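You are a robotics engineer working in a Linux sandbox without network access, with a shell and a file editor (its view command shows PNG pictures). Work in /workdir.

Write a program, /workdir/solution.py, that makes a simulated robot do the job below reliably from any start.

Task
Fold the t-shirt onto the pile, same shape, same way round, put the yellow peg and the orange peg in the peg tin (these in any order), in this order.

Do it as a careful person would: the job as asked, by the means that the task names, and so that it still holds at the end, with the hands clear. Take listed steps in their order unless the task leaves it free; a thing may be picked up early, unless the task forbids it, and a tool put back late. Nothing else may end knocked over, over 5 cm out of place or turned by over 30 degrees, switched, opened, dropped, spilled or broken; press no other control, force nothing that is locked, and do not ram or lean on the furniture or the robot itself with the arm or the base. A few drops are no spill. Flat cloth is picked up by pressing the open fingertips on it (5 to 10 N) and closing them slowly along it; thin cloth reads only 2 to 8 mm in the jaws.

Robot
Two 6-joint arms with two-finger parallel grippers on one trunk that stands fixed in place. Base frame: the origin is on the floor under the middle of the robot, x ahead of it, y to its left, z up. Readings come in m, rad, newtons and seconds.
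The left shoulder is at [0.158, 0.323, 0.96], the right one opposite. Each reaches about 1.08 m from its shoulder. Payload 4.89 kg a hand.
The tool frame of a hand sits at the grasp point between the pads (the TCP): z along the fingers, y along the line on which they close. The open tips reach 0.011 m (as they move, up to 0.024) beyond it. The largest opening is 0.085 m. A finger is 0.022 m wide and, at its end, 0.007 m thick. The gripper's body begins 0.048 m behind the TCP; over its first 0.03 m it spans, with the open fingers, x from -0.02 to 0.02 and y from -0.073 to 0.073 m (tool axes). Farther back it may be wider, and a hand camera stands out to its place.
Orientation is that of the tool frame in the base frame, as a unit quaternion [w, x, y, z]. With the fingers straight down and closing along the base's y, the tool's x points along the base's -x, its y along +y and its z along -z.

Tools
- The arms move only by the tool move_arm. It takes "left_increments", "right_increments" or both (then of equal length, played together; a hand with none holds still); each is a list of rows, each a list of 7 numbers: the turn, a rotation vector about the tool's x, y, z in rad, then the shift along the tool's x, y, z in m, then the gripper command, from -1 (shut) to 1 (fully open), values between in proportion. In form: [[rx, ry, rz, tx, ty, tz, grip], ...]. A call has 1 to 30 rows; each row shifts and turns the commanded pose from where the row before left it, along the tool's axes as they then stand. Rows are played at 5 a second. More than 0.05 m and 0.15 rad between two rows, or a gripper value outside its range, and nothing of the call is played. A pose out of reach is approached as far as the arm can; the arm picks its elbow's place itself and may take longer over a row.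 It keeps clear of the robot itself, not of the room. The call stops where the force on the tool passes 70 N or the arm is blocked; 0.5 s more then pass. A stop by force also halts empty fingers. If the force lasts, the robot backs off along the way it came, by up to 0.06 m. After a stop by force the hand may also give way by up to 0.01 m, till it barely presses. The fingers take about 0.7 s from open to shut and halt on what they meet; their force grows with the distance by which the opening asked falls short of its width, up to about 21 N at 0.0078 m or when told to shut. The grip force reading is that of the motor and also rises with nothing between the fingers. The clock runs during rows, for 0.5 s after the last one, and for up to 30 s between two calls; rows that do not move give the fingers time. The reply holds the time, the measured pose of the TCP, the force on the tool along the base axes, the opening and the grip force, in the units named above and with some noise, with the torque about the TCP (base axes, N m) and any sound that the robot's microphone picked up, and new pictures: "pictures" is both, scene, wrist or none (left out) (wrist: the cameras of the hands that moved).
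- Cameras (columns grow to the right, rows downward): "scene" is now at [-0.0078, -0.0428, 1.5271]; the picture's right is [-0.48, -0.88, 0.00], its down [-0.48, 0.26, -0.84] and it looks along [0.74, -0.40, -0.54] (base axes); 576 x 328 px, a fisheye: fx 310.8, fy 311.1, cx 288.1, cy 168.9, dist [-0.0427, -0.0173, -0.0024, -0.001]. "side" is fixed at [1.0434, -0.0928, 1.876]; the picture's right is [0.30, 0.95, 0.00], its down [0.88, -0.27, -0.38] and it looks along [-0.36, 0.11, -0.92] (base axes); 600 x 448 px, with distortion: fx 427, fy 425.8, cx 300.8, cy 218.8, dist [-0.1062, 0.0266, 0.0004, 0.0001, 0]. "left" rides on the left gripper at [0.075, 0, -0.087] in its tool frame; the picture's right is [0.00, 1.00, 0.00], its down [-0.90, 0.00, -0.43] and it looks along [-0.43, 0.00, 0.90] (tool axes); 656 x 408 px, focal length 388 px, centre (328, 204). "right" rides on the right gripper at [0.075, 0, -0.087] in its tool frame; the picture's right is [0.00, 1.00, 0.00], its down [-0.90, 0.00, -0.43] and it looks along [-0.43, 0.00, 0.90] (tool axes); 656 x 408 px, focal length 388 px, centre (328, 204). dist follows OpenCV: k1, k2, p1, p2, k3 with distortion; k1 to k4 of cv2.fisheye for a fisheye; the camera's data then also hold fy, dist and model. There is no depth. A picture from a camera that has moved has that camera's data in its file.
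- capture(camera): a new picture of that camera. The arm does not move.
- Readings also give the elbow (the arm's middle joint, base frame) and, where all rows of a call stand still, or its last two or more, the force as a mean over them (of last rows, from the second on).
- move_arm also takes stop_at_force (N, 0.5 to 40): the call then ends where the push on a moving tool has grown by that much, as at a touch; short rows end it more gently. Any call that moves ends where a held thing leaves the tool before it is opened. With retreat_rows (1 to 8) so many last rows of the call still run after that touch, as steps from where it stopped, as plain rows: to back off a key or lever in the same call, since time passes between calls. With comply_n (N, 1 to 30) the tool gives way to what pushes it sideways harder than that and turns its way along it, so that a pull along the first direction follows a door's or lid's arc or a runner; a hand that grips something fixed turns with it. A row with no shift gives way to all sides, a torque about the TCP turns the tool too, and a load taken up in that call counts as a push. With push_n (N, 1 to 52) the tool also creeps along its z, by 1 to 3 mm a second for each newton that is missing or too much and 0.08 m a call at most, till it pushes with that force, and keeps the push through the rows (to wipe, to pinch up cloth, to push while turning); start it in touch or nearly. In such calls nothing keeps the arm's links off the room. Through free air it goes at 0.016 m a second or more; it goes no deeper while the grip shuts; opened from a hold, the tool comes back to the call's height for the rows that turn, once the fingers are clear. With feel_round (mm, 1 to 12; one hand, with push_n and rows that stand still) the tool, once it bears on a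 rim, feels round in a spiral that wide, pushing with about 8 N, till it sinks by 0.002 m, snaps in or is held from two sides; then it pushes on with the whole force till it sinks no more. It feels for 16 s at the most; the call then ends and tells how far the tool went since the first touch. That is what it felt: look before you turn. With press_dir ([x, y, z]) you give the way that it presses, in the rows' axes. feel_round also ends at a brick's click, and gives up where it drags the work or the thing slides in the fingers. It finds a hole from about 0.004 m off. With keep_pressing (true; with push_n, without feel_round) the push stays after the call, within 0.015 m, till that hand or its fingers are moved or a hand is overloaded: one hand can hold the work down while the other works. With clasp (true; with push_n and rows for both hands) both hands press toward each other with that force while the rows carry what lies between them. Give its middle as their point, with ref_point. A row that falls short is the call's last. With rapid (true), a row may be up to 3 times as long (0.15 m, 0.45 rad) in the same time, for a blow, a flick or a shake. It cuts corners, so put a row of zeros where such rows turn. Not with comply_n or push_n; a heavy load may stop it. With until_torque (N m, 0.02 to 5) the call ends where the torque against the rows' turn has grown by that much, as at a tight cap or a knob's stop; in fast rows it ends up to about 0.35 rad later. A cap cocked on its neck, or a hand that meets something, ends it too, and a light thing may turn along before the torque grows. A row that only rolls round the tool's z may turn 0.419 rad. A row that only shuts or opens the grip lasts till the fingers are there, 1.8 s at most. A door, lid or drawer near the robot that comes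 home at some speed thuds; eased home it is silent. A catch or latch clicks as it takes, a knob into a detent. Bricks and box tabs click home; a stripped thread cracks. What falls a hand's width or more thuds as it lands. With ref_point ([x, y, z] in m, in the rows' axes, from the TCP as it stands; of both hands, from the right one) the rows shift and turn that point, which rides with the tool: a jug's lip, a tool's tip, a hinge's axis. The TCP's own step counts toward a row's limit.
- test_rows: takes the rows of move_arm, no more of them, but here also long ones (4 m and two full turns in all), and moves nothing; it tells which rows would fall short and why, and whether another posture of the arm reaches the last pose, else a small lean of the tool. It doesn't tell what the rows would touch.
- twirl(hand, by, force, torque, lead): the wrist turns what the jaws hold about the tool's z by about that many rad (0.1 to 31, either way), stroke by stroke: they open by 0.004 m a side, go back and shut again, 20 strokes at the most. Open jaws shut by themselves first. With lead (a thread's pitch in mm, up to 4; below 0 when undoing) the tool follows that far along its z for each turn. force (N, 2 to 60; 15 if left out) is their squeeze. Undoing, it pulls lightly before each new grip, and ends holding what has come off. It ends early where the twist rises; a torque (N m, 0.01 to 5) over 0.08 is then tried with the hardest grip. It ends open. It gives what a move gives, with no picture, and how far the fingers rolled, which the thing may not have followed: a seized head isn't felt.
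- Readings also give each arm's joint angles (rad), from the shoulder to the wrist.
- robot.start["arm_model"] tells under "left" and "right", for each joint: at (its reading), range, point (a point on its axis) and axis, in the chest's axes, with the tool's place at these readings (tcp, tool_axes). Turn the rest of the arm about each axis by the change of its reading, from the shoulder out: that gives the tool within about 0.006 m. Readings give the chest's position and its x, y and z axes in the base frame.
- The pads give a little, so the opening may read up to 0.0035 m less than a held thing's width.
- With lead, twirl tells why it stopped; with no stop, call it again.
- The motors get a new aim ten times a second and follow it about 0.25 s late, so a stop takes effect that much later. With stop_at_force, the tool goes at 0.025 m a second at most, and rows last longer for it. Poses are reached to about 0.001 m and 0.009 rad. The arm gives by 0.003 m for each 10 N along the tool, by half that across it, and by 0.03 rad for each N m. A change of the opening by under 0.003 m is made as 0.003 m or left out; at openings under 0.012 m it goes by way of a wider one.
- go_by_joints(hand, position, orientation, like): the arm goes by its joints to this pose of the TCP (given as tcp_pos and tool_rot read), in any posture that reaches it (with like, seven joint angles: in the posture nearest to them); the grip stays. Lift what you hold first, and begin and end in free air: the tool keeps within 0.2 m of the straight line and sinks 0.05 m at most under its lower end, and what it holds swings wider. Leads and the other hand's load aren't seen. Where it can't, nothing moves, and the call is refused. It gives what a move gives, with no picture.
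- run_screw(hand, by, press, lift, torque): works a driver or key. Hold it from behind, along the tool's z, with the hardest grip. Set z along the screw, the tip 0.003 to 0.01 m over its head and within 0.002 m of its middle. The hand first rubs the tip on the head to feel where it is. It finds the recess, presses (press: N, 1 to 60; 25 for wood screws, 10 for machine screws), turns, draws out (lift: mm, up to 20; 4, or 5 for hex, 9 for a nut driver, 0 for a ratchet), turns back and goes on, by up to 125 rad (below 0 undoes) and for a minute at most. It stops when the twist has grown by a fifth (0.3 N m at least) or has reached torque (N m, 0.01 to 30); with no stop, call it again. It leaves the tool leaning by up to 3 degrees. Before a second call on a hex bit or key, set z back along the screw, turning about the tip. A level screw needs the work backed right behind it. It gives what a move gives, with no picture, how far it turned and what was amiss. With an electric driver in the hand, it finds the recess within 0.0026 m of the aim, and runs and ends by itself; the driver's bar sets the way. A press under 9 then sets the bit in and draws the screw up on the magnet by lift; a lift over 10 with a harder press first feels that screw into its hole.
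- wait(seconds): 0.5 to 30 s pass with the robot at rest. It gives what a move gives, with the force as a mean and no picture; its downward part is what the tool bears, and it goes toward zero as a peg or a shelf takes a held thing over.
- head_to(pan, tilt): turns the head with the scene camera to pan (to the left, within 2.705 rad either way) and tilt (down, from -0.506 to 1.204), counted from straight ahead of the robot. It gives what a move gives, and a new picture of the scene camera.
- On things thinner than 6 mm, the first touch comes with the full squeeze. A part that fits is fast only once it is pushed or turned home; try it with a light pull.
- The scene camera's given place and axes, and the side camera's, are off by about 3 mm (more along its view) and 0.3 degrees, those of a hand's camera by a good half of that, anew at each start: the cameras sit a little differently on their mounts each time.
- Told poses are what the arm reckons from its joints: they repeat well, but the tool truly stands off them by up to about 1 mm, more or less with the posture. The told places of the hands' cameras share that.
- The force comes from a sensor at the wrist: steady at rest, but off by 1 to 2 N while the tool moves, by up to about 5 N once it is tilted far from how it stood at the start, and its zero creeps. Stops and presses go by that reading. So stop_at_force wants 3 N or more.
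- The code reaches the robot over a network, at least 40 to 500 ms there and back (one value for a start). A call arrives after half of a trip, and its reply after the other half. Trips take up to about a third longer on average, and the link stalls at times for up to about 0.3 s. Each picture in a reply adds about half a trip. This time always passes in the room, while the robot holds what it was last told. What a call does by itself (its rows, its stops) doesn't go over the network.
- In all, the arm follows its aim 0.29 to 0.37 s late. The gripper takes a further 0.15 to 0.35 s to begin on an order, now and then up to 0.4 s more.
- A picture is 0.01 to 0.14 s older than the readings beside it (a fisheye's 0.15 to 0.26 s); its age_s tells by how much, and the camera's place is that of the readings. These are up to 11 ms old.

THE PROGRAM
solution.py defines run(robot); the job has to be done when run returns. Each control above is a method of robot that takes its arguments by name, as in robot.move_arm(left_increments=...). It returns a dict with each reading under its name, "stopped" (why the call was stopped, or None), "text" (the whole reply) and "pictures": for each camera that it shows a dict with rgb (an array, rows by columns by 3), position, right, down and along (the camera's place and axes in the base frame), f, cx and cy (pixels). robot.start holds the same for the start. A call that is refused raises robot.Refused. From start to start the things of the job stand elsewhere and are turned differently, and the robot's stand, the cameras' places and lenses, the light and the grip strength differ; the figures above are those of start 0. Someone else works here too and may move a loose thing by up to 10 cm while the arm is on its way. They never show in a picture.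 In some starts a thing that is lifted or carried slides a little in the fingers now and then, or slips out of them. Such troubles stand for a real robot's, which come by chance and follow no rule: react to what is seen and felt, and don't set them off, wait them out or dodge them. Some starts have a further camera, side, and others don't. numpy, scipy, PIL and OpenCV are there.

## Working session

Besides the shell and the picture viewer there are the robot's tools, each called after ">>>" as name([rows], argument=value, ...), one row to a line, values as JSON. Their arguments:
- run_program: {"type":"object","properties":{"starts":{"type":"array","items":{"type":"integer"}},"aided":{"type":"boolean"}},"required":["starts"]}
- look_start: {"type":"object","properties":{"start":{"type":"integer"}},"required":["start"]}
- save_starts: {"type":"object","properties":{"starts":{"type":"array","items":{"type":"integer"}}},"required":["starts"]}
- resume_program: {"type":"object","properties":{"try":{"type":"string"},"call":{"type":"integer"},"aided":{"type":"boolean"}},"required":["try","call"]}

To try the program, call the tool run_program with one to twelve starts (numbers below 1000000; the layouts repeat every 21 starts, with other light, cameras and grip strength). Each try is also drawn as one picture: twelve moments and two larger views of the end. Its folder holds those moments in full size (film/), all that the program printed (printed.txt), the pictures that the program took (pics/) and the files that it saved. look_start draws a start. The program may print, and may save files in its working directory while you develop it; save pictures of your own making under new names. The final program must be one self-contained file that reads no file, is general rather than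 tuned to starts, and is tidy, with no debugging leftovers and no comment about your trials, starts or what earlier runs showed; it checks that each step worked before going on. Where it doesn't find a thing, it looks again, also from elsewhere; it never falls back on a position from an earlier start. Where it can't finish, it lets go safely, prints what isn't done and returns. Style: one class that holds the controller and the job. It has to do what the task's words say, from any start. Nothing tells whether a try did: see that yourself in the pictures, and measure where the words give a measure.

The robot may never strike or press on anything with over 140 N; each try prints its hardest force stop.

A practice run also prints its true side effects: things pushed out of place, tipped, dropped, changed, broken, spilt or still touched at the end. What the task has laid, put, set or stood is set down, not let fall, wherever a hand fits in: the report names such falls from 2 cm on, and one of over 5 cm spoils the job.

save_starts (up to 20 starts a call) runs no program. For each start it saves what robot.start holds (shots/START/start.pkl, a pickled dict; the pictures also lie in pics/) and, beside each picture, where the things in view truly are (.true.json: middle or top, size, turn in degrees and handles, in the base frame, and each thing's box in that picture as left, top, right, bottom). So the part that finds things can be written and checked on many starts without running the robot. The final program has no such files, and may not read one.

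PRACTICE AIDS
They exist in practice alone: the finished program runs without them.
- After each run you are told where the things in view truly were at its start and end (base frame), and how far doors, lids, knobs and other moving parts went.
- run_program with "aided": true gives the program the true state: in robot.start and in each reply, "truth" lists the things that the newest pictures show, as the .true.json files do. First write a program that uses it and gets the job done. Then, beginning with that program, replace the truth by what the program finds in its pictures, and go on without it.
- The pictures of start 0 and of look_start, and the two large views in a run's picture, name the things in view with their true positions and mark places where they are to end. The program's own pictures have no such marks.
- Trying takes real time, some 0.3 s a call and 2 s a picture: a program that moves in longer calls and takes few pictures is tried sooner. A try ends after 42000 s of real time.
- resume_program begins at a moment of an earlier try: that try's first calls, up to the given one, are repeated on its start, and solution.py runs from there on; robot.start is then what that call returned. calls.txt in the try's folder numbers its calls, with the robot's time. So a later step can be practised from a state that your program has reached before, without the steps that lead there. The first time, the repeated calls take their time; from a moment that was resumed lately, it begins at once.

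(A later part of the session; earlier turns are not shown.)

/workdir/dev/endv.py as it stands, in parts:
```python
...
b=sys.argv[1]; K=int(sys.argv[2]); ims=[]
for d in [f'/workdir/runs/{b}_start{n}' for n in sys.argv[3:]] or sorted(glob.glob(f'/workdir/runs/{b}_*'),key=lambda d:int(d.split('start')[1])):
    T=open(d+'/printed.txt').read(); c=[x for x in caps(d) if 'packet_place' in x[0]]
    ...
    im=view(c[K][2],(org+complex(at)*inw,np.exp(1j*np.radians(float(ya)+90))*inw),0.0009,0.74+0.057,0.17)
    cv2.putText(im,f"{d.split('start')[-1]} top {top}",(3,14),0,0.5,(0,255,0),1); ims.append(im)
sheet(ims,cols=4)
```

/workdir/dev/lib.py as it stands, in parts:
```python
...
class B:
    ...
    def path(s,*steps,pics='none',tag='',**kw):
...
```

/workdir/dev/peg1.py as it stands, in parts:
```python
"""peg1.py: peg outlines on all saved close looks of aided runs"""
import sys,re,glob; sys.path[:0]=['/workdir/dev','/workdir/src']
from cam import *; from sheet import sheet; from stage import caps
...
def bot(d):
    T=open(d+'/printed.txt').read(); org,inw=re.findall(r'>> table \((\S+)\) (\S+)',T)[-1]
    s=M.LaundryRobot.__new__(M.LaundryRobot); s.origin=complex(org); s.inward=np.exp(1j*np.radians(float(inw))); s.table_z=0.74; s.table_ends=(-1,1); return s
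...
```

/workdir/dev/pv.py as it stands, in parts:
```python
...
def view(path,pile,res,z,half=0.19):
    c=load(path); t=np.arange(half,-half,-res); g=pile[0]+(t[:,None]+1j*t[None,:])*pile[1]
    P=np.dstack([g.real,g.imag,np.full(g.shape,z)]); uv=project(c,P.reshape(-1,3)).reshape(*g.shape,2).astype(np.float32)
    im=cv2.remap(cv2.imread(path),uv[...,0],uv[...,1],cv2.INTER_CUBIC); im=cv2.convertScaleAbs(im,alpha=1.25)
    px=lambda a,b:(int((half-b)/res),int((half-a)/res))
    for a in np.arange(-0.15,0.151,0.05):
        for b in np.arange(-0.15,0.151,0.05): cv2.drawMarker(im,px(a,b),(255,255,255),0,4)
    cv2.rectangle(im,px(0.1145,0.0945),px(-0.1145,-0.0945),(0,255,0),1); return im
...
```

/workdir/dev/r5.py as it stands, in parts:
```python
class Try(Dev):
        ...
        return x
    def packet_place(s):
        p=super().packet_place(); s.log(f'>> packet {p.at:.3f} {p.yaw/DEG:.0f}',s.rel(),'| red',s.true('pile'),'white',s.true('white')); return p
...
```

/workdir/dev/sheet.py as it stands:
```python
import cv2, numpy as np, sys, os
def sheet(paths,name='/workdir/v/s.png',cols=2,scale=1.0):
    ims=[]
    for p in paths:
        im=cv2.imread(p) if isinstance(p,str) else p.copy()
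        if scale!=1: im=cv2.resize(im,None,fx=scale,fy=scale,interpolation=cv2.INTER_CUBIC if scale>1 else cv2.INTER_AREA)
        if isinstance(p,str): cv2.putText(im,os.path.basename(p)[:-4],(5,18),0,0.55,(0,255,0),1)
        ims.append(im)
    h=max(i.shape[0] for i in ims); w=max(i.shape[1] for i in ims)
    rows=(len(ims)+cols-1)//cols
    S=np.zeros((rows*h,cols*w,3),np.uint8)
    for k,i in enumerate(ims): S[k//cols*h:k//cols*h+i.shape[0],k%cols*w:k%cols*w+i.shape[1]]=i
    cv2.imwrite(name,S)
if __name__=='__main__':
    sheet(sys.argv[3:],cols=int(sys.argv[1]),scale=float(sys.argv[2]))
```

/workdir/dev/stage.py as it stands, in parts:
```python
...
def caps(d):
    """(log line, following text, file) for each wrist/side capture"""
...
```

>>> run_program(starts=[72,93,60,61,65,66,71,73,74,75,76,79], aided=false)

```text
start 72: the program ran to its end; ended at 186 s after 90 calls; force stops 0; side effects: gal tee on the floor; picture: runs/016_start72/film.png
truly, at the start (base frame, m): sky blue t-shirt middle [0.554, -0.524, 0.766], its own corners (two of the hem, then the upper outer ends) [[0.566, -0.539, 0.741], [0.568, -0.473, 0.741], [0.568, -0.43, 0.745], [0.571, -0.622, 0.741]], the middle of its top edge [0.615, -0.427, 0.741], 24% lying open; yellow peg middle [1.036, -0.305, 0.748], turned -161.0 degrees; peg tin top [0.706, -0.243, 0.744], turned -132.0 degrees; orange peg middle [0.709, -0.406, 0.748], turned 11.0 degrees; peg tin middle [0.706, -0.243, 0.76], turned -132.0 degrees; folded red t-shirt middle [0.323, -0.804, 0.771], turned -160.0 degrees; folded white t-shirt middle [0.317, -0.801, 0.75], turned -162.0 degrees
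truly, at the end (base frame, m): sky blue t-shirt middle [0.619, -0.221, 0.021], its own corners (two of the hem, then the upper outer ends) [[0.551, -0.35, 0.017], [0.739, -0.154, 0.017], [0.795, -0.091, 0.003], [0.484, -0.379, 0.001]], the middle of its top edge [0.623, -0.189, 0.002], 26% lying open; yellow peg middle [0.846, -0.623, 0.748], turned 135.0 degrees; peg tin top [0.708, -0.245, 0.744], turned -132.0 degrees; orange peg middle [0.775, -0.693, 0.748], turned -45.0 degrees; folded red t-shirt middle [0.323, -0.804, 0.771], turned -160.0 degrees; folded white t-shirt middle [0.317, -0.801, 0.75], turned -162.0 degrees

start 93: the program ran to its end; ended at 337 s after 145 calls; force stops 0; side effects: none; picture: runs/016_start93/film.png
truly, at the start (base frame, m): sky blue t-shirt middle [0.554, -0.524, 0.766], its own corners (two of the hem, then the upper outer ends) [[0.566, -0.539, 0.741], [0.568, -0.473, 0.741], [0.568, -0.43, 0.745], [0.571, -0.622, 0.741]], the middle of its top edge [0.615, -0.427, 0.741], 24% lying open; yellow peg middle [1.036, -0.305, 0.748], turned -161.0 degrees; peg tin top [0.706, -0.243, 0.744], turned -132.0 degrees; orange peg middle [0.709, -0.406, 0.748], turned 11.0 degrees; peg tin middle [0.706, -0.243, 0.76], turned -132.0 degrees; folded red t-shirt middle [0.323, -0.804, 0.771], turned -160.0 degrees; folded white t-shirt middle [0.317, -0.801, 0.75], turned -162.0 degrees
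truly, at the end (base frame, m): sky blue t-shirt middle [0.321, -0.787, 0.795], its own corners (two of the hem, then the upper outer ends) [[0.371, -0.88, 0.784], [0.319, -0.871, 0.783], [0.364, -0.787, 0.79], [0.32, -0.832, 0.785]], the middle of its top edge [0.364, -0.891, 0.783], 27% lying open; yellow peg middle [0.709, -0.218, 0.752], turned -136.0 degrees; peg tin top [0.707, -0.244, 0.744], turned -132.0 degrees; orange peg middle [0.705, -0.267, 0.752], turned 48.0 degrees; folded red t-shirt middle [0.329, -0.791, 0.771], turned -161.0 degrees; folded white t-shirt middle [0.328, -0.792, 0.75], turned -163.0 degrees

start 60: the program ran to its end; ended at 260 s after 124 calls; force stops 0; side effects: none; picture: runs/016_start60/film.png
truly, at the start (base frame, m): sky blue t-shirt middle [0.787, -0.228, 0.766], its own corners (two of the hem, then the upper outer ends) [[0.805, -0.233, 0.741], [0.768, -0.178, 0.741], [0.743, -0.144, 0.745], [0.858, -0.296, 0.741]], the middle of its top edge [0.779, -0.113, 0.741], 24% lying open; yellow peg middle [0.7, 0.164, 0.748], turned -75.0 degrees; peg tin top [0.809, 0.134, 0.744], turned -69.0 degrees; orange peg middle [0.964, 0.346, 0.748], turned -103.0 degrees; peg tin middle [0.809, 0.134, 0.76], turned -69.0 degrees
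truly, at the end (base frame, m): sky blue t-shirt middle [0.824, -0.484, 0.795], its own corners (two of the hem, then the upper outer ends) [[0.932, -0.458, 0.783], [0.917, -0.559, 0.791], [0.826, -0.445, 0.797], [0.87, -0.494, 0.782]], the middle of its top edge [0.942, -0.505, 0.784], 28% lying open; yellow peg middle [0.789, 0.143, 0.752], turned -72.0 degrees; peg tin top [0.81, 0.132, 0.744], turned -68.0 degrees; orange peg middle [0.832, 0.119, 0.752], turned 111.0 degrees

start 61: the program ran to its end; ended at 309 s after 131 calls; force stops 0; side effects: none; picture: runs/016_start61/film.png
truly, at the start (base frame, m): sky blue t-shirt middle [0.804, -0.301, 0.766], its own corners (two of the hem, then the upper outer ends) [[0.822, -0.308, 0.741], [0.791, -0.249, 0.741], [0.77, -0.212, 0.745], [0.867, -0.377, 0.741]], the middle of its top edge [0.809, -0.186, 0.741], 24% lying open; yellow peg middle [0.972, 0.296, 0.748], turned -161.0 degrees; peg tin top [0.676, 0.199, 0.744], turned -81.0 degrees; orange peg middle [0.776, 0.07, 0.748], turned 46.0 degrees; peg tin middle [0.676, 0.199, 0.76], turned -81.0 degrees
truly, at the end (base frame, m): sky blue t-shirt middle [0.811, -0.583, 0.795], its own corners (two of the hem, then the upper outer ends) [[0.886, -0.517, 0.783], [0.908, -0.579, 0.785], [0.792, -0.558, 0.791], [0.881, -0.562, 0.783]], the middle of its top edge [0.922, -0.548, 0.783], 29% lying open; yellow peg middle [0.656, 0.213, 0.752], turned 95.0 degrees; peg tin top [0.676, 0.199, 0.744], turned -81.0 degrees; orange peg middle [0.691, 0.184, 0.752], turned -81.0 degrees; peg tin middle [0.676, 0.199, 0.76], turned -81.0 degrees

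start 65: the program ran to its end; ended at 326 s after 133 calls; force stops 0; side effects: none; picture: runs/016_start65/film.png
truly, at the start (base frame, m): sky blue t-shirt middle [0.785, -0.31, 0.766], its own corners (two of the hem, then the upper outer ends) [[0.804, -0.309, 0.741], [0.75, -0.27, 0.741], [0.716, -0.245, 0.745], [0.875, -0.352, 0.741]], the middle of its top edge [0.739, -0.205, 0.741], 24% lying open; yellow peg middle [0.791, 0.285, 0.748], turned -144.0 degrees; peg tin top [0.769, 0.086, 0.744], turned -2.0 degrees; orange peg middle [0.901, 0.107, 0.748], turned -37.0 degrees; peg tin middle [0.769, 0.086, 0.76], turned -2.0 degrees
truly, at the end (base frame, m): sky blue t-shirt middle [0.82, -0.561, 0.795], its own corners (two of the hem, then the upper outer ends) [[0.926, -0.549, 0.787], [0.901, -0.622, 0.783], [0.833, -0.531, 0.795], [0.881, -0.573, 0.782]], the middle of its top edge [0.933, -0.564, 0.784], 28% lying open; yellow peg middle [0.75, 0.067, 0.752], turned 171.0 degrees; peg tin top [0.769, 0.086, 0.744], turned -1.0 degrees; orange peg middle [0.786, 0.098, 0.752], turned -1.0 degrees

start 66: the program ran to its end; ended at 314 s after 141 calls; force stops 0; side effects: none; picture: runs/016_start66/film.png
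truly, at the start (base frame, m): sky blue t-shirt middle [0.895, -0.098, 0.766], its own corners (two of the hem, then the upper outer ends) [[0.913, -0.103, 0.741], [0.874, -0.048, 0.741], [0.849, -0.014, 0.745], [0.967, -0.165, 0.741]], the middle of its top edge [0.884, 0.017, 0.741], 24% lying open; yellow peg middle [0.865, 0.452, 0.748], turned 115.0 degrees; peg tin top [0.791, 0.293, 0.744], turned -105.0 degrees; orange peg middle [0.902, 0.266, 0.748], turned -40.0 degrees; peg tin middle [0.791, 0.293, 0.76], turned -105.0 degrees
truly, at the end (base frame, m): sky blue t-shirt middle [0.916, -0.415, 0.794], its own corners (two of the hem, then the upper outer ends) [[1.018, -0.402, 0.783], [0.992, -0.48, 0.783], [0.94, -0.393, 0.795], [0.962, -0.44, 0.782]], the middle of its top edge [1.028, -0.435, 0.783], 29% lying open; yellow peg middle [0.781, 0.316, 0.752], turned -109.0 degrees; peg tin top [0.793, 0.293, 0.744], turned -105.0 degrees; orange peg middle [0.801, 0.27, 0.752], turned 74.0 degrees

start 71: the program ran to its end; ended at 274 s after 135 calls; force stops 0; side effects: none; picture: runs/016_start71/film.png
truly, at the start (base frame, m): sky blue t-shirt middle [0.823, -0.233, 0.766], its own corners (two of the hem, then the upper outer ends) [[0.838, -0.245, 0.741], [0.825, -0.179, 0.741], [0.817, -0.138, 0.745], [0.861, -0.324, 0.741]], the middle of its top edge [0.861, -0.124, 0.741], 24% lying open; yellow peg middle [1.036, 0.203, 0.748], turned -70.0 degrees; peg tin top [0.734, 0.174, 0.744], turned -71.0 degrees; orange peg middle [0.881, 0.199, 0.748], turned -99.0 degrees; peg tin middle [0.734, 0.174, 0.76], turned -71.0 degrees
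truly, at the end (base frame, m): sky blue t-shirt middle [0.827, -0.56, 0.795], its own corners (two of the hem, then the upper outer ends) [[0.932, -0.561, 0.784], [0.896, -0.642, 0.784], [0.828, -0.528, 0.793], [0.899, -0.567, 0.783]], the middle of its top edge [0.932, -0.597, 0.783], 29% lying open; yellow peg middle [0.713, 0.187, 0.752], turned -76.0 degrees; peg tin top [0.735, 0.175, 0.744], turned -71.0 degrees; orange peg middle [0.754, 0.16, 0.752], turned -70.0 degrees

start 73: the program ran to its end; ended at 247 s after 103 calls; force stops 0; side effects: none; picture: runs/016_start73/film.png
truly, at the start (base frame, m): sky blue t-shirt middle [0.789, -0.157, 0.766], its own corners (two of the hem, then the upper outer ends) [[0.807, -0.162, 0.741], [0.768, -0.107, 0.741], [0.743, -0.073, 0.745], [0.861, -0.224, 0.741]], the middle of its top edge [0.778, -0.042, 0.741], 24% lying open; yellow peg middle [0.849, 0.513, 0.748], turned 48.0 degrees; peg tin top [0.76, 0.382, 0.744], turned -78.0 degrees; orange peg middle [0.893, 0.292, 0.748], turned 161.0 degrees; peg tin middle [0.76, 0.382, 0.76], turned -78.0 degrees
truly, at the end (base frame, m): sky blue t-shirt middle [0.825, -0.437, 0.795], its own corners (two of the hem, then the upper outer ends) [[0.92, -0.379, 0.783], [0.923, -0.463, 0.789], [0.823, -0.41, 0.797], [0.89, -0.428, 0.782]], the middle of its top edge [0.939, -0.424, 0.783], 29% lying open; yellow peg middle [0.735, 0.393, 0.752], turned -82.0 degrees; peg tin top [0.758, 0.382, 0.744], turned -78.0 degrees; orange peg middle [0.773, 0.364, 0.752], turned 103.0 degrees; peg tin middle [0.758, 0.382, 0.76], turned -78.0 degrees

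start 74: the program ran to its end; ended at 306 s after 126 calls; force stops 0; side effects: none; picture: runs/016_start74/film.png
truly, at the start (base frame, m): sky blue t-shirt middle [0.853, -0.146, 0.766], its own corners (two of the hem, then the upper outer ends) [[0.869, -0.156, 0.741], [0.847, -0.093, 0.741], [0.832, -0.054, 0.745], [0.904, -0.231, 0.741]], the middle of its top edge [0.875, -0.033, 0.741], 24% lying open; yellow peg middle [0.951, 0.327, 0.748], turned 18.0 degrees; peg tin top [0.788, 0.264, 0.744], turned -104.0 degrees; orange peg middle [0.96, 0.134, 0.748], turned 63.0 degrees; peg tin middle [0.788, 0.264, 0.76], turned -104.0 degrees
truly, at the end (base frame, m): sky blue t-shirt middle [0.843, -0.457, 0.794], its own corners (two of the hem, then the upper outer ends) [[0.949, -0.432, 0.783], [0.928, -0.534, 0.783], [0.843, -0.437, 0.795], [0.908, -0.468, 0.783]], the middle of its top edge [0.955, -0.469, 0.783], 29% lying open; yellow peg middle [0.774, 0.287, 0.752], turned 68.0 degrees; peg tin top [0.788, 0.265, 0.744], turned -103.0 degrees; orange peg middle [0.796, 0.245, 0.752], turned 76.0 degrees

start 75: the program ran to its end; ended at 280 s after 126 calls; force stops 0; side effects: none; picture: runs/016_start75/film.png
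truly, at the start (base frame, m): sky blue t-shirt middle [0.783, -0.139, 0.766], its own corners (two of the hem, then the upper outer ends) [[0.801, -0.146, 0.741], [0.768, -0.088, 0.741], [0.746, -0.052, 0.745], [0.848, -0.214, 0.741]], the middle of its top edge [0.784, -0.024, 0.741], 24% lying open; yellow peg middle [0.731, 0.366, 0.748], turned -41.0 degrees; peg tin top [0.687, 0.21, 0.744], turned -71.0 degrees; orange peg middle [0.869, 0.238, 0.748], turned -43.0 degrees; peg tin middle [0.687, 0.21, 0.76], turned -71.0 degrees; folded red t-shirt middle [0.829, -0.423, 0.771], turned -103.0 degrees; folded white t-shirt middle [0.825, -0.433, 0.75], turned -106.0 degrees
truly, at the end (base frame, m): sky blue t-shirt middle [0.803, -0.42, 0.795], its own corners (two of the hem, then the upper outer ends) [[0.911, -0.416, 0.784], [0.879, -0.487, 0.783], [0.819, -0.394, 0.799], [0.846, -0.425, 0.794]], the middle of its top edge [0.915, -0.445, 0.784], 27% lying open; yellow peg middle [0.659, 0.213, 0.752], turned -73.0 degrees; peg tin top [0.684, 0.205, 0.744], turned -69.0 degrees; orange peg middle [0.701, 0.19, 0.752], turned -67.0 degrees; peg tin middle [0.684, 0.205, 0.76], turned -69.0 degrees; folded red t-shirt middle [0.811, -0.423, 0.771], turned -100.0 degrees

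start 76: the program ran to its end; ended at 330 s after 146 calls; force stops 0; side effects: none; picture: runs/016_start76/film.png
truly, at the start (base frame, m): sky blue t-shirt middle [0.953, -0.149, 0.766], its own corners (two of the hem, then the upper outer ends) [[0.97, -0.156, 0.741], [0.938, -0.098, 0.741], [0.916, -0.062, 0.745], [1.017, -0.224, 0.741]], the middle of its top edge [0.955, -0.034, 0.741], 24% lying open; yellow peg middle [0.931, 0.486, 0.748], turned -154.0 degrees; peg tin top [0.912, 0.183, 0.744], turned -112.0 degrees; orange peg middle [0.876, 0.344, 0.748], turned -80.0 degrees
truly, at the end (base frame, m): sky blue t-shirt middle [0.922, -0.469, 0.795], its own corners (two of the hem, then the upper outer ends) [[1.017, -0.442, 0.786], [1.011, -0.516, 0.783], [0.92, -0.43, 0.799], [1.003, -0.47, 0.782]], the middle of its top edge [1.038, -0.473, 0.783], 28% lying open; yellow peg middle [0.905, 0.2, 0.752], turned -115.0 degrees; peg tin top [0.914, 0.179, 0.744], turned -111.0 degrees; orange peg middle [0.92, 0.154, 0.752], turned 69.0 degrees

start 79: the program ran to its end; ended at 317 s after 137 calls; force stops 0; side effects: none; picture: runs/016_start79/film.png
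truly, at the start (base frame, m): sky blue t-shirt middle [0.844, -0.356, 0.766], its own corners (two of the hem, then the upper outer ends) [[0.862, -0.362, 0.741], [0.826, -0.306, 0.741], [0.802, -0.271, 0.745], [0.913, -0.427, 0.741]], the middle of its top edge [0.839, -0.241, 0.741], 24% lying open; yellow peg middle [0.901, 0.2, 0.748], turned 66.0 degrees; peg tin top [0.74, 0.153, 0.744], turned -103.0 degrees; orange peg middle [0.935, -0.03, 0.748], turned -109.0 degrees
truly, at the end (base frame, m): sky blue t-shirt middle [0.824, -0.606, 0.794], its own corners (two of the hem, then the upper outer ends) [[0.922, -0.533, 0.784], [0.93, -0.634, 0.783], [0.815, -0.569, 0.794], [0.879, -0.578, 0.782]], the middle of its top edge [0.939, -0.589, 0.784], 28% lying open; yellow peg middle [0.724, 0.171, 0.752], turned -106.0 degrees; peg tin top [0.738, 0.155, 0.744], turned -103.0 degrees; orange peg middle [0.746, 0.128, 0.752], turned -102.0 degrees
```

```bash
cd /workdir; cat > dev/endu.py <<'P'
"""endu.py batch K [starts]: K-th look at the packet, ortho in the program's own estimate of the pile's frame"""
import sys,re,glob; sys.path.insert(0,'/workdir/dev')
from cam import *; from sheet import sheet; from stage import caps; from pv import view
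b=sys.argv[1]; K=int(sys.argv[2]); ims=[]
for d in [f'/workdir/runs/{b}_start{n}' for n in sys.argv[3:]] or sorted(glob.glob(f'/workdir/runs/{b}_*'),key=lambda d:int(d.split('start')[1])):
    T=open(d+'/printed.txt').read(); c=[x for x in caps(d) if 'packet_place' in x[0]]
    if not c: continue
    at,ya,org,inw=re.findall(r'>> final pile (\S+) (\S+) (\S+) (\S+)',T)[-1]; at,org,inw,ya=complex(at),complex(org),complex(inw),float(ya)
    if K: at,ya=re.findall(r'>> see pile (\S+) (\S+)',T)[-1]; at=complex(at); ya=np.radians(float(ya))
    im=view(c[K][2],(org+at*inw,np.exp(1j*ya)*inw),0.0009,0.74+0.057,0.17)
    cv2.putText(im,f"{d.split('start')[-1]}",(3,14),0,0.5,(0,255,0),1); ims.append(im)
sheet(ims,cols=4)
P
python3 dev/endu.py 016 0; cp v/s.png v/a.png; python3 dev/endu.py 016 -1; for n in 72 93 60 61 65 66 71 73 74 75 76 79; do echo "== $n"; grep -h -E ">> (neat|clamp|RELEASE|STOPPED|MOVE FELL|straight|halved|mismatch|moved .*False)|Not done|out of reach" runs/016_start$n/printed.txt | cut -c1-200 | sed -e 's/\[[^]]*\] >> //' | tr '\n' ';'; echo; done
```

```text
== 72
mismatch 0.00000;straight True ;halved False;Not done: folding the t-shirt onto the pile, as the shirt is nowhere to be seen.;Not done: putting the pegs in the tin, which comes after the folding.;
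== 93
mismatch 0.00000;   ! left hand out of reach, approached as far as the arm can: row 8 (row 8: joint 3 at its end (1 is at the shoulder); short by 0.004 m and 0.0 rad);straight True ;halved True;clamp 0.0036;neat True;
== 60
mismatch 0.00000;straight True ;halved True;clamp 0.0052;neat True;
== 61
mismatch 0.00000;straight True ;halved True;clamp 0.0039;neat True;
== 65
mismatch 0.00000;straight True ;halved True;clamp 0.004;neat True;
== 66
mismatch 0.00000;straight True ;halved True;clamp 0.0041;neat True;
== 71
mismatch 0.00000;straight True ;halved True;clamp 0.0044;neat True;
== 73
mismatch 0.00000;straight True ;halved True;clamp 0.0043;neat True;
== 74
mismatch 0.00000;straight True ;halved True;clamp 0.0041;neat True;
== 75
mismatch 0.00000;straight True ;halved True;clamp 0.004;neat True;
== 76
mismatch 0.00000;straight True ;halved True;clamp 0.004;neat True;
== 79
mismatch 0.00000;straight True ;halved True;clamp 0.0044;neat True;
```

View /workdir/v/a.png

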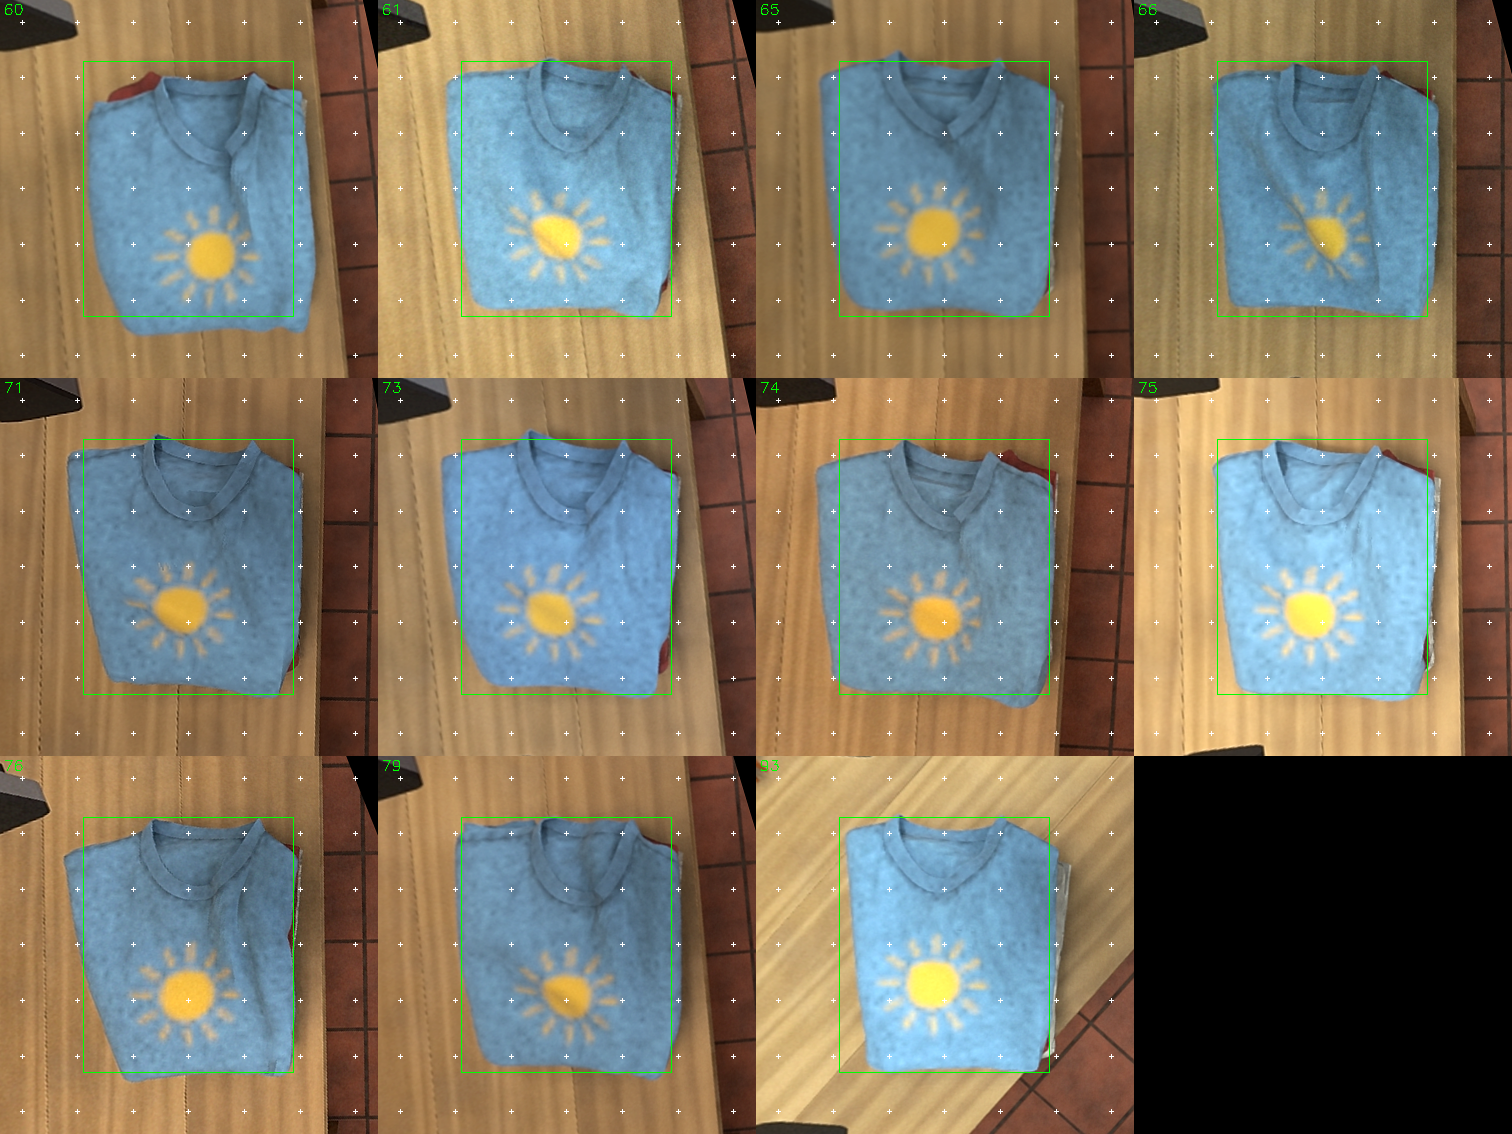

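View /workdir/v/s.png

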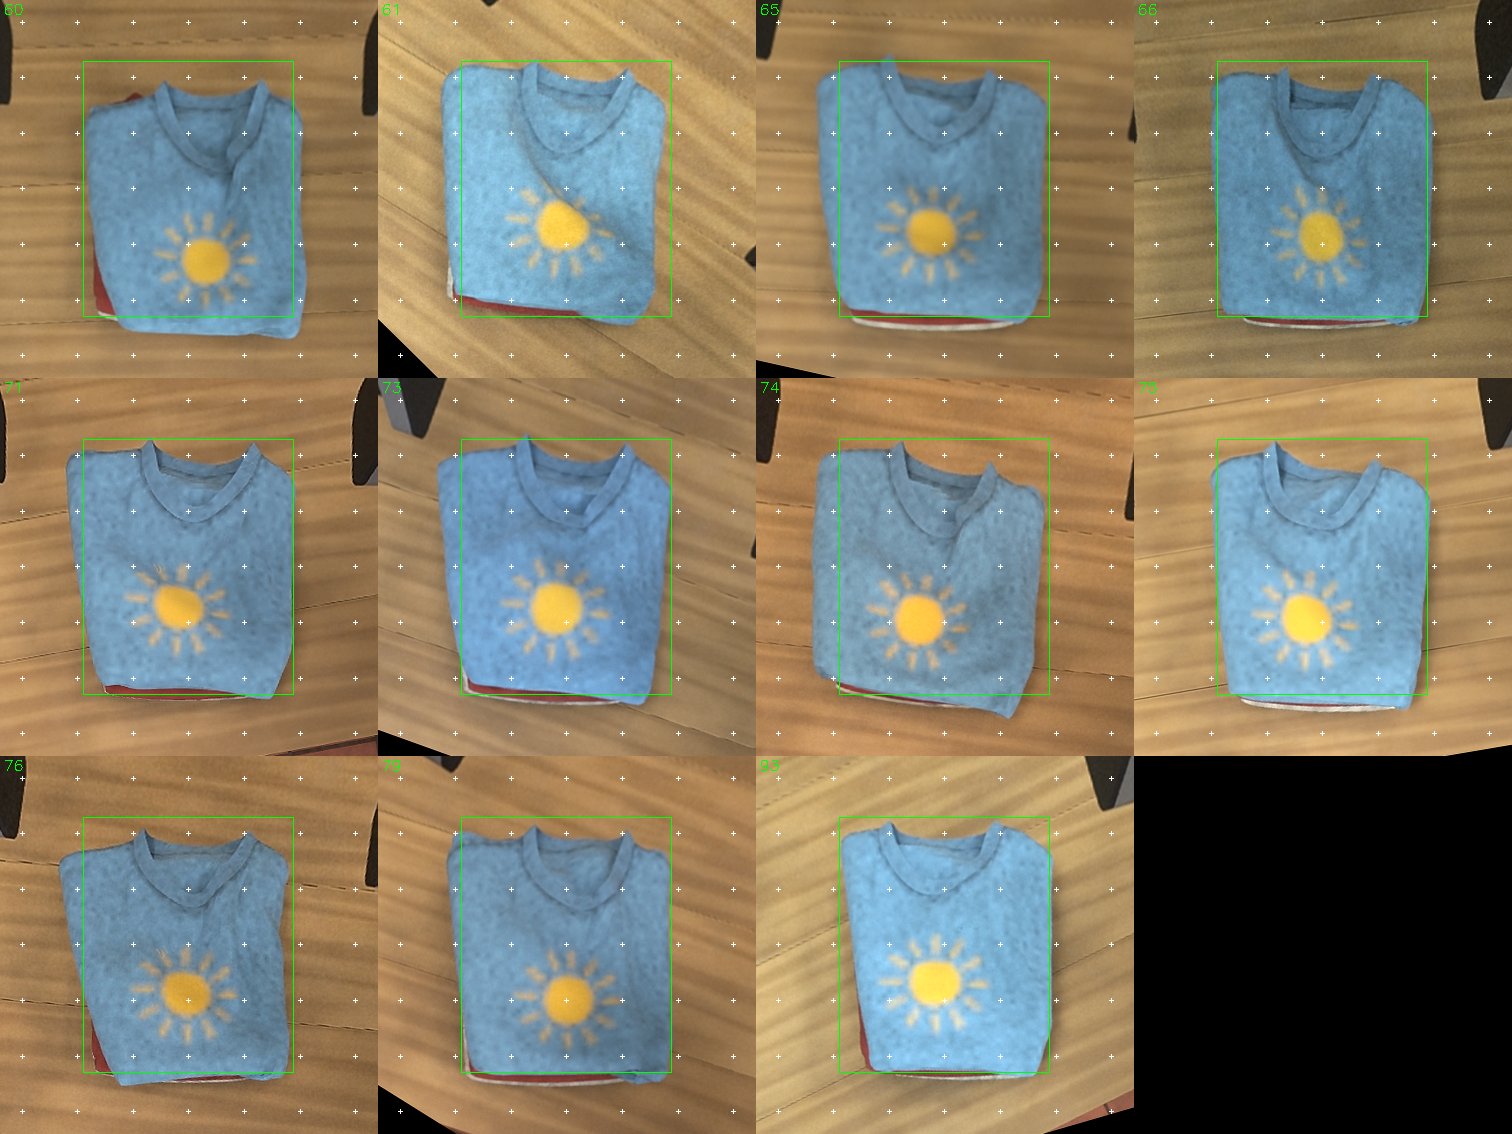

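```bash
cd /workdir && for n in 72 93; do grep -v "stops so far" runs/016_start$n/printed.txt | sed -n '/>> spots/,/>> halved/p' | cut -c1-215; done; python3 - <<'P'
import sys; sys.path.insert(0,'dev')
import cv2,glob
from sheet import sheet
from stage import caps
ims=[]
for n in (72,93):
    d=f'runs/016_start{n}'
    c=[x for x in caps(d) if 'see_spread' in x[0]]
    k0=int(c[0][2].split('/')[-1][:3]); k1=int(c[1][2].split('/')[-1][:3])
    sc=[f for f in sorted(glob.glob(d+'/pics/*_scene.png')) if k0<int(f.split('/')[-1][:3])<k1]
    for f in [c[0][2],sc[-1],c[1][2]]: ims.append(cv2.resize(cv2.imread(f),(620,380)))
sheet(ims,cols=3)
P
```

```text
[45 92.2|297] >> spots Place(at=(0.12907682265510909+0.004999999999984461j), yaw=np.float64(-0.8882558972263304)) 0.2889366736159665 Place(at=(0.1400592448119149+0.0474552170436994j), yaw=np.float64(1.30899693899574
[46 94.9|304] move_arm look_at<look_at<inspect 5 R l: -0.455+0.339j z0.300 F[-0.3 -0.5 -1.3] o0.0852 r: 0.099-0.021j z0.310 F[ 0.8  0.5 -0.2] o0.0852
[47 94.9|305] capture look_at<look_at<inspect right 
[48 97.9|313] move_arm heap_grips<spread_shirt<spread_shirt 7 R l: 0.108+0.129j z0.100 F[ 1.   0.4 -3.6] o0.0504 r: 0.260-0.041j z0.100 F[0.1 0.8 0.5] o0.0504
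[49 97.9|316] capture heap_mismatch<heap_mismatch<heap_grips right 
[49 97.9|316] >> mismatch 0.00000
[50 99.9|321] move_arm pinch<spread_shirt<spread_shirt 3 R l: 0.109+0.132j z0.055 F[ 0.3  0.7 -3.3] o0.0504 r: 0.260-0.041j z0.050 F[-0.4  0.7  1. ] o0.0504
[51 109.5|899] move_arm pinch<spread_shirt<spread_shirt 15  l: 0.109+0.131j z0.024 F[ 1.6  0.7 -3.9] o0.0043 r: 0.261-0.041j z0.017 F[ 0.1  0.7 -0.1] o0.0048
[52 113.4|1061] move_arm carry_cloth<carry_cloth<spread_shirt 15 R l: 0.014+0.081j z0.444 F[ 1.9 -5.2 -1.3] o0.0043 r: 0.264+0.014j z0.476 F[ 0.   2.3 -0.1] o0.0048 PICS scene
[53 116.9|1200] move_arm carry_cloth<carry_cloth<spread_shirt 12 R l: 0.016+0.075j z0.021 F[ 3.  -4.3 -1.6] o0.0043 r: 0.276+0.057j z0.022 F[0.7 1.7 1.4] o0.0043 PICS scene
[54 119.2|1271] move_arm let_go<spread_shirt<spread_shirt 5  l: -0.033+0.089j z0.094 F[ 1.  -3.4 -2.7] o0.0404 r: 0.324+0.044j z0.095 F[0.5 0.6 0.2] o0.0404
[54 119.2|1271] >> spread 
[55 122.2|1280] move_arm look_at<look_at<see_spread_shirt 10 R l: -0.453+0.341j z0.299 F[-0.5 -0.4 -1.1] o0.0848 r: -0.003+0.173j z0.420 F[0.3 0.1 0. ] o0.0848
[56 122.2|1282] capture look_at<look_at<see_spread_shirt right 
[56 122.2|1282] >> area (np.float64(0.09544275), np.int64(302))
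[57 125.5|1293] move_arm pinch<straighten_shirt<straighten_shirt 8 R l: 0.149+0.361j z0.056 F[ 0.5 -3.8 -0.1] o0.0355 r: 0.359+0.231j z0.050 F[0.3 0.9 1.4] o0.0348
[58 129.9|1406] move_arm pinch<straighten_shirt<straighten_shirt 16  l: 0.161+0.354j z0.024 F[-0.1 -3.9 -0.3] o0.0032 r: 0.344+0.242j z0.018 F[-0.2  0.8 -0.2] o0.004
[59 133.8|1540] move_arm carry_cloth<carry_cloth<straighten_shirt 15 R l: -0.048+0.402j z0.460 F[ 0.2 -0.8 -1.5] o0.0029 r: -0.050+0.178j z0.460 F[0.1 0.5 0. ] o0.004 PICS scene
[60 138.1|1689] move_arm carry_cloth<carry_cloth<straighten_shirt 16  l: 0.220+0.399j z0.013 F[ 2.5 -4.7 -1.7] o0.0029 r: 0.220+0.177j z0.012 F[-0.2  0.9  0.2] o0.004 PICS scene
[61 140.2|1781] move_arm let_go<straighten_shirt<straighten_shirt 5  l: 0.220+0.419j z0.085 F[ 1.9 -5.  -3.1] o0.0348 r: 0.220+0.156j z0.085 F[0.4 0.5 0.2] o0.0348
[61 140.2|1781] >> straight True 
[62 143.2|1871] move_arm look_at<look_at<see_spread_shirt 8 R l: -0.454+0.339j z0.300 F[ 0.   0.  -0.2] o0.0852 r: -0.004+0.269j z0.420 F[0.7 0.4 0.3] o0.0848
[63 143.2|1873] capture look_at<look_at<see_spread_shirt right 
[63 143.2|1873] >> area None
[63 143.2|1873] >> waist None 
[63 143.2|1873] >> halved False
[65 145.0|1880] >> spots Place(at=(0.12907682265510909+0.004999999999984461j), yaw=np.float64(-0.8882558972263304)) 0.2889366736159665 Place(at=(0.1400592448119149+0.0474552170436994j), yaw=np.float64(1.308996938995
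[66 147.2|1886] move_arm look_at<look_at<inspect 4 R l: -0.455+0.339j z0.300 F[-0.6 -0.2 -0.8] o0.0852 r: 0.096+0.217j z0.310 F[0.2 0.7 0.4] o0.0848
[67 147.2|1888] capture look_at<look_at<inspect right 
[68 150.5|1898] move_arm rest<sightings<inspect 4 R l: -0.455+0.339j z0.300 F[ 0.3 -0.6 -0.6] o0.0852 r: 0.140-0.254j z0.300 F[-0.2  1.   0.5] o0.0848
[69 151.8|1903] head_to scene_picture<sightings<inspect  
[70 153.5|1909] move_arm look_at<look_at<sightings 3 R l: -0.455+0.339j z0.300 F[ 0.3 -0.9 -1.8] o0.0852 r: 0.091-0.357j z0.420 F[0.5 1.  0.6] o0.0848
[71 153.5|1911] capture look_at<look_at<sightings right 
[72 156.6|1919] move_arm look_at<look_at<sightings 3 R l: -0.453+0.340j z0.300 F[-1.2  0.2 -0.4] o0.0852 r: 0.089-0.188j z0.419 F[-0.1  0.3  0.2] o0.0848
[73 156.6|1921] capture look_at<look_at<sightings right 
[74 158.7|1926] move_arm look_at<look_at<sightings 3 R l: -0.455+0.338j z0.300 F[ 0.1 -0.1 -0.4] o0.0852 r: 0.112-0.005j z0.421 F[0.1 0.  0.1] o0.0848
[75 158.7|1927] capture look_at<look_at<sightings right 
[76 160.7|1932] move_arm look_at<look_at<sightings 3 R l: -0.455+0.340j z0.299 F[-0.1 -0.7 -0.2] o0.0852 r: 0.140+0.204j z0.420 F[-0.1  0.   0.8] o0.0848
[77 160.7|1934] capture look_at<look_at<sightings right 
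[78 162.9|1938] move_arm look_at<look_at<sightings 3 R l: -0.454+0.339j z0.300 F[ 0.1 -0.6 -0.2] o0.0852 r: 0.145+0.403j z0.419 F[0.2 0.4 0.8] o0.0848
[79 162.9|1940] capture look_at<look_at<sightings right 
Not done: folding the t-shirt onto the pile, as the shirt is nowhere to be seen.
[80 165.8|1945] move_arm rest<stand_back<attempt 6 R l: -0.454+0.338j z0.300 F[-1.2 -0.8 -0.7] o0.0852 r: 0.138-0.254j z0.301 F[0.5 0.9 0.7] o0.0848
[81 168.4|1950] move_arm look_at<look_at<inspect 7 R l: -0.454+0.339j z0.299 F[-0.3  0.3 -0.5] o0.0852 r: 0.442+0.268j z0.201 F[0.1 0.6 0.7] o0.0848
[82 168.4|1952] capture look_at<look_at<inspect right 
[82 168.4|1952] >> tin 0.472+0.290j 90 size 0.140+0.092j 
[83 171.0|1957] move_arm carry<slide_tin<return_tin 6 R l: -0.454+0.339j z0.301 F[-0.6 -0.5 -0.5] o0.0852 r: 0.430+0.289j z0.018 F[-0.2  0.4  1.3] o0.0396
[84 173.3|1965] move_arm moved_with_it<carry<slide_tin 5  r: 0.430+0.289j z0.018 F[0.2 0.8 0.6] o0.0029
[85 176.9|1977] move_arm moved_with_it<carry<slide_tin 13  r: 0.030+0.328j z0.023 F[ 0.5  0.1 -0.9] o0.0029
[86 178.1|1980] move_arm feel<carry<slide_tin 1  r: 0.031+0.327j z0.018 F[-0.5  0.5  1.9] o0.0029
[87 180.9|1987] move_arm carry<slide_tin<return_tin 6  r: 0.031+0.327j z0.089 F[ 0.4 -0.2  0.2] o0.04
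[88 182.6|1992] move_arm look_at<look_at<inspect 4 R l: -0.455+0.340j z0.299 F[-0.7  0.1  0.1] o0.0852 r: 0.059+0.307j z0.200 F[ 0.8  0.9 -0.3] o0.0852
[89 182.6|1994] capture look_at<look_at<inspect right 
[89 182.6|1994] >> tin 0.075+0.330j 93 size 0.142+0.091j 
Not done: putting the pegs in the tin, which comes after the folding.
[90 186.0|2000] move_arm rest<do_job<run 5 R l: -0.454+0.339j z0.300 F[-1.2  0.6 -0.3] o0.0852 r: 0.140-0.254j z0.302 F[-0.1  0.9  0.3] o0.0852
                                                                                                                                                                                                                       
[45 92.9|288] >> spots Place(at=(0.12880970948566614+0.04499999999998472j), yaw=np.float64(-0.8980521943189526)) 0.2914202872817426 Place(at=(0.1400592448119149+0.049938830709475496j), yaw=np.float64(1.3089969389957
[46 95.8|295] move_arm look_at<look_at<inspect 5 R l: -0.456+0.341j z0.300 F[ 0.7  0.2 -0.3] o0.0853 r: 0.095-0.027j z0.310 F[ 0.3 -0.2 -0.1] o0.0853
[47 95.8|297] capture look_at<look_at<inspect right 
[48 98.9|305] move_arm heap_grips<spread_shirt<spread_shirt 7 R l: 0.103+0.124j z0.098 F[-1.4  1.   1.2] o0.0499 r: 0.256-0.051j z0.101 F[0.4 0.5 0.1] o0.0499
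[49 98.9|307] capture heap_mismatch<heap_mismatch<heap_grips right 
[49 98.9|307] >> mismatch 0.00000
[50 101.0|312] move_arm pinch<spread_shirt<spread_shirt 3 R l: 0.104+0.125j z0.055 F[-0.4  0.6  1. ] o0.0499 r: 0.256-0.050j z0.050 F[0.1 0.  0.2] o0.0499
[51 107.3|647] move_arm pinch<spread_shirt<spread_shirt 15  l: 0.105+0.125j z0.023 F[-0.6  0.5  0. ] o0.0036 r: 0.256-0.050j z0.018 F[ 0.2  0.1 -0.5] o0.0044
[52 111.4|863] move_arm carry_cloth<carry_cloth<spread_shirt 15 R l: 0.015+0.082j z0.444 F[-0.9  1.1  1.4] o0.0036 r: 0.265+0.017j z0.476 F[-0.5  0.2 -1.8] o0.0039 PICS scene
[53 115.9|1021] move_arm carry_cloth<carry_cloth<spread_shirt 12 R l: 0.014+0.080j z0.022 F[0.1 0.3 1.9] o0.0036 r: 0.275+0.059j z0.021 F[-0.4  0.4 -1. ] o0.0039 PICS scene
[54 119.0|1099] move_arm let_go<spread_shirt<spread_shirt 5  l: -0.034+0.092j z0.095 F[-1.6  1.1  1.3] o0.0395 r: 0.324+0.047j z0.095 F[ 0.4 -0.5 -1.6] o0.04
[54 119.0|1099] >> spread 
[55 122.1|1108] move_arm look_at<look_at<see_spread_shirt 10 R l: -0.456+0.342j z0.301 F[ 0.1  0.5 -0.9] o0.0848 r: -0.003+0.175j z0.420 F[ 0.2  0.4 -0.3] o0.0853
[56 122.1|1111] capture look_at<look_at<see_spread_shirt right 
[56 122.1|1111] >> area (np.float64(0.0982575), np.int64(0))
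[57 125.5|1119] move_arm pinch<straighten_shirt<straighten_shirt 8 R l: 0.137+0.367j z0.055 F[-0.4  1.1  0.8] o0.0356 r: 0.347+0.235j z0.049 F[ 0.   0.1 -0.1] o0.0348
[58 129.0|1207] move_arm pinch<straighten_shirt<straighten_shirt 16  l: 0.148+0.358j z0.006 F[-0.9  1.8  3.7] o0.0039 r: 0.332+0.246j z0.003 F[-1.5 -0.3  7.2] o0.0052
   ! left hand out of reach, approached as far as the arm can: row 8 (row 8: joint 3 at its end (1 is at the shoulder); short by 0.004 m and 0.0 rad)
[59 133.0|1331] move_arm carry_cloth<carry_cloth<straighten_shirt 15 R l: -0.051+0.402j z0.457 F[-1.   0.6 -0.1] o0.0039 r: -0.051+0.180j z0.457 F[ 0.1  0.1 -0.9] o0.0047 PICS scene
[60 137.4|1467] move_arm carry_cloth<carry_cloth<straighten_shirt 16  l: 0.221+0.404j z0.013 F[-3.3  2.4  2.5] o0.0039 r: 0.220+0.180j z0.012 F[ 0.3  0.3 -0.5] o0.0047 PICS scene
[61 139.6|1536] move_arm let_go<straighten_shirt<straighten_shirt 5  l: 0.221+0.424j z0.086 F[-2.4  2.   2.4] o0.0348 r: 0.220+0.160j z0.085 F[0.2 0.7 0. ] o0.0348
[61 139.6|1536] >> straight True 
[62 142.6|1559] move_arm look_at<look_at<see_spread_shirt 8 R l: -0.455+0.342j z0.299 F[ 0.5  0.5 -0.3] o0.0853 r: -0.003+0.272j z0.420 F[ 0.6 -0.3 -0.3] o0.0853
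[63 142.6|1561] capture look_at<look_at<see_spread_shirt right 
[63 142.6|1561] >> area (np.float64(0.08307225), np.int64(0))
[63 142.6|1561] >> waist (array([0.036+0.428j, 0.028+0.164j]), np.float64(0.26381151596971314)) 
[64 145.8|1569] move_arm pinch<halve_shirt<halve_shirt 7 R l: 0.037+0.429j z0.052 F[-0.7  0.5  0. ] o0.0348 r: 0.027+0.163j z0.050 F[ 0.1 -0.1  0. ] o0.0351
[65 151.9|1820] move_arm pinch<halve_shirt<halve_shirt 15  l: 0.036+0.428j z0.018 F[ 0.   1.1 -0.3] o0.0029 r: 0.028+0.164j z0.018 F[ 0.2  0.4 -0.4] o0.0036
[66 154.7|1925] move_arm carry_cloth<carry_cloth<halve_shirt 9  l: -0.061+0.553j z0.260 F[ 0.   0.8 -0.7] o0.0029 r: -0.060+0.288j z0.259 F[ 0.6  0.1 -0.7] o0.0036 PICS scene
[67 157.9|2016] move_arm carry_cloth<carry_cloth<halve_shirt 10  l: 0.168+0.554j z0.014 F[-1.7  1.6  0.9] o0.0029 r: 0.167+0.288j z0.015 F[-0.2  0.2 -0.1] o0.0036 PICS scene
[68 160.5|2075] move_arm let_go<halve_shirt<halve_shirt 5  l: 0.192+0.554j z0.088 F[-1.1  2.3  1.8] o0.0348 r: 0.192+0.288j z0.087 F[ 0.2  0.2 -0.7] o0.0356
[68 160.5|2075] >> halved True
```

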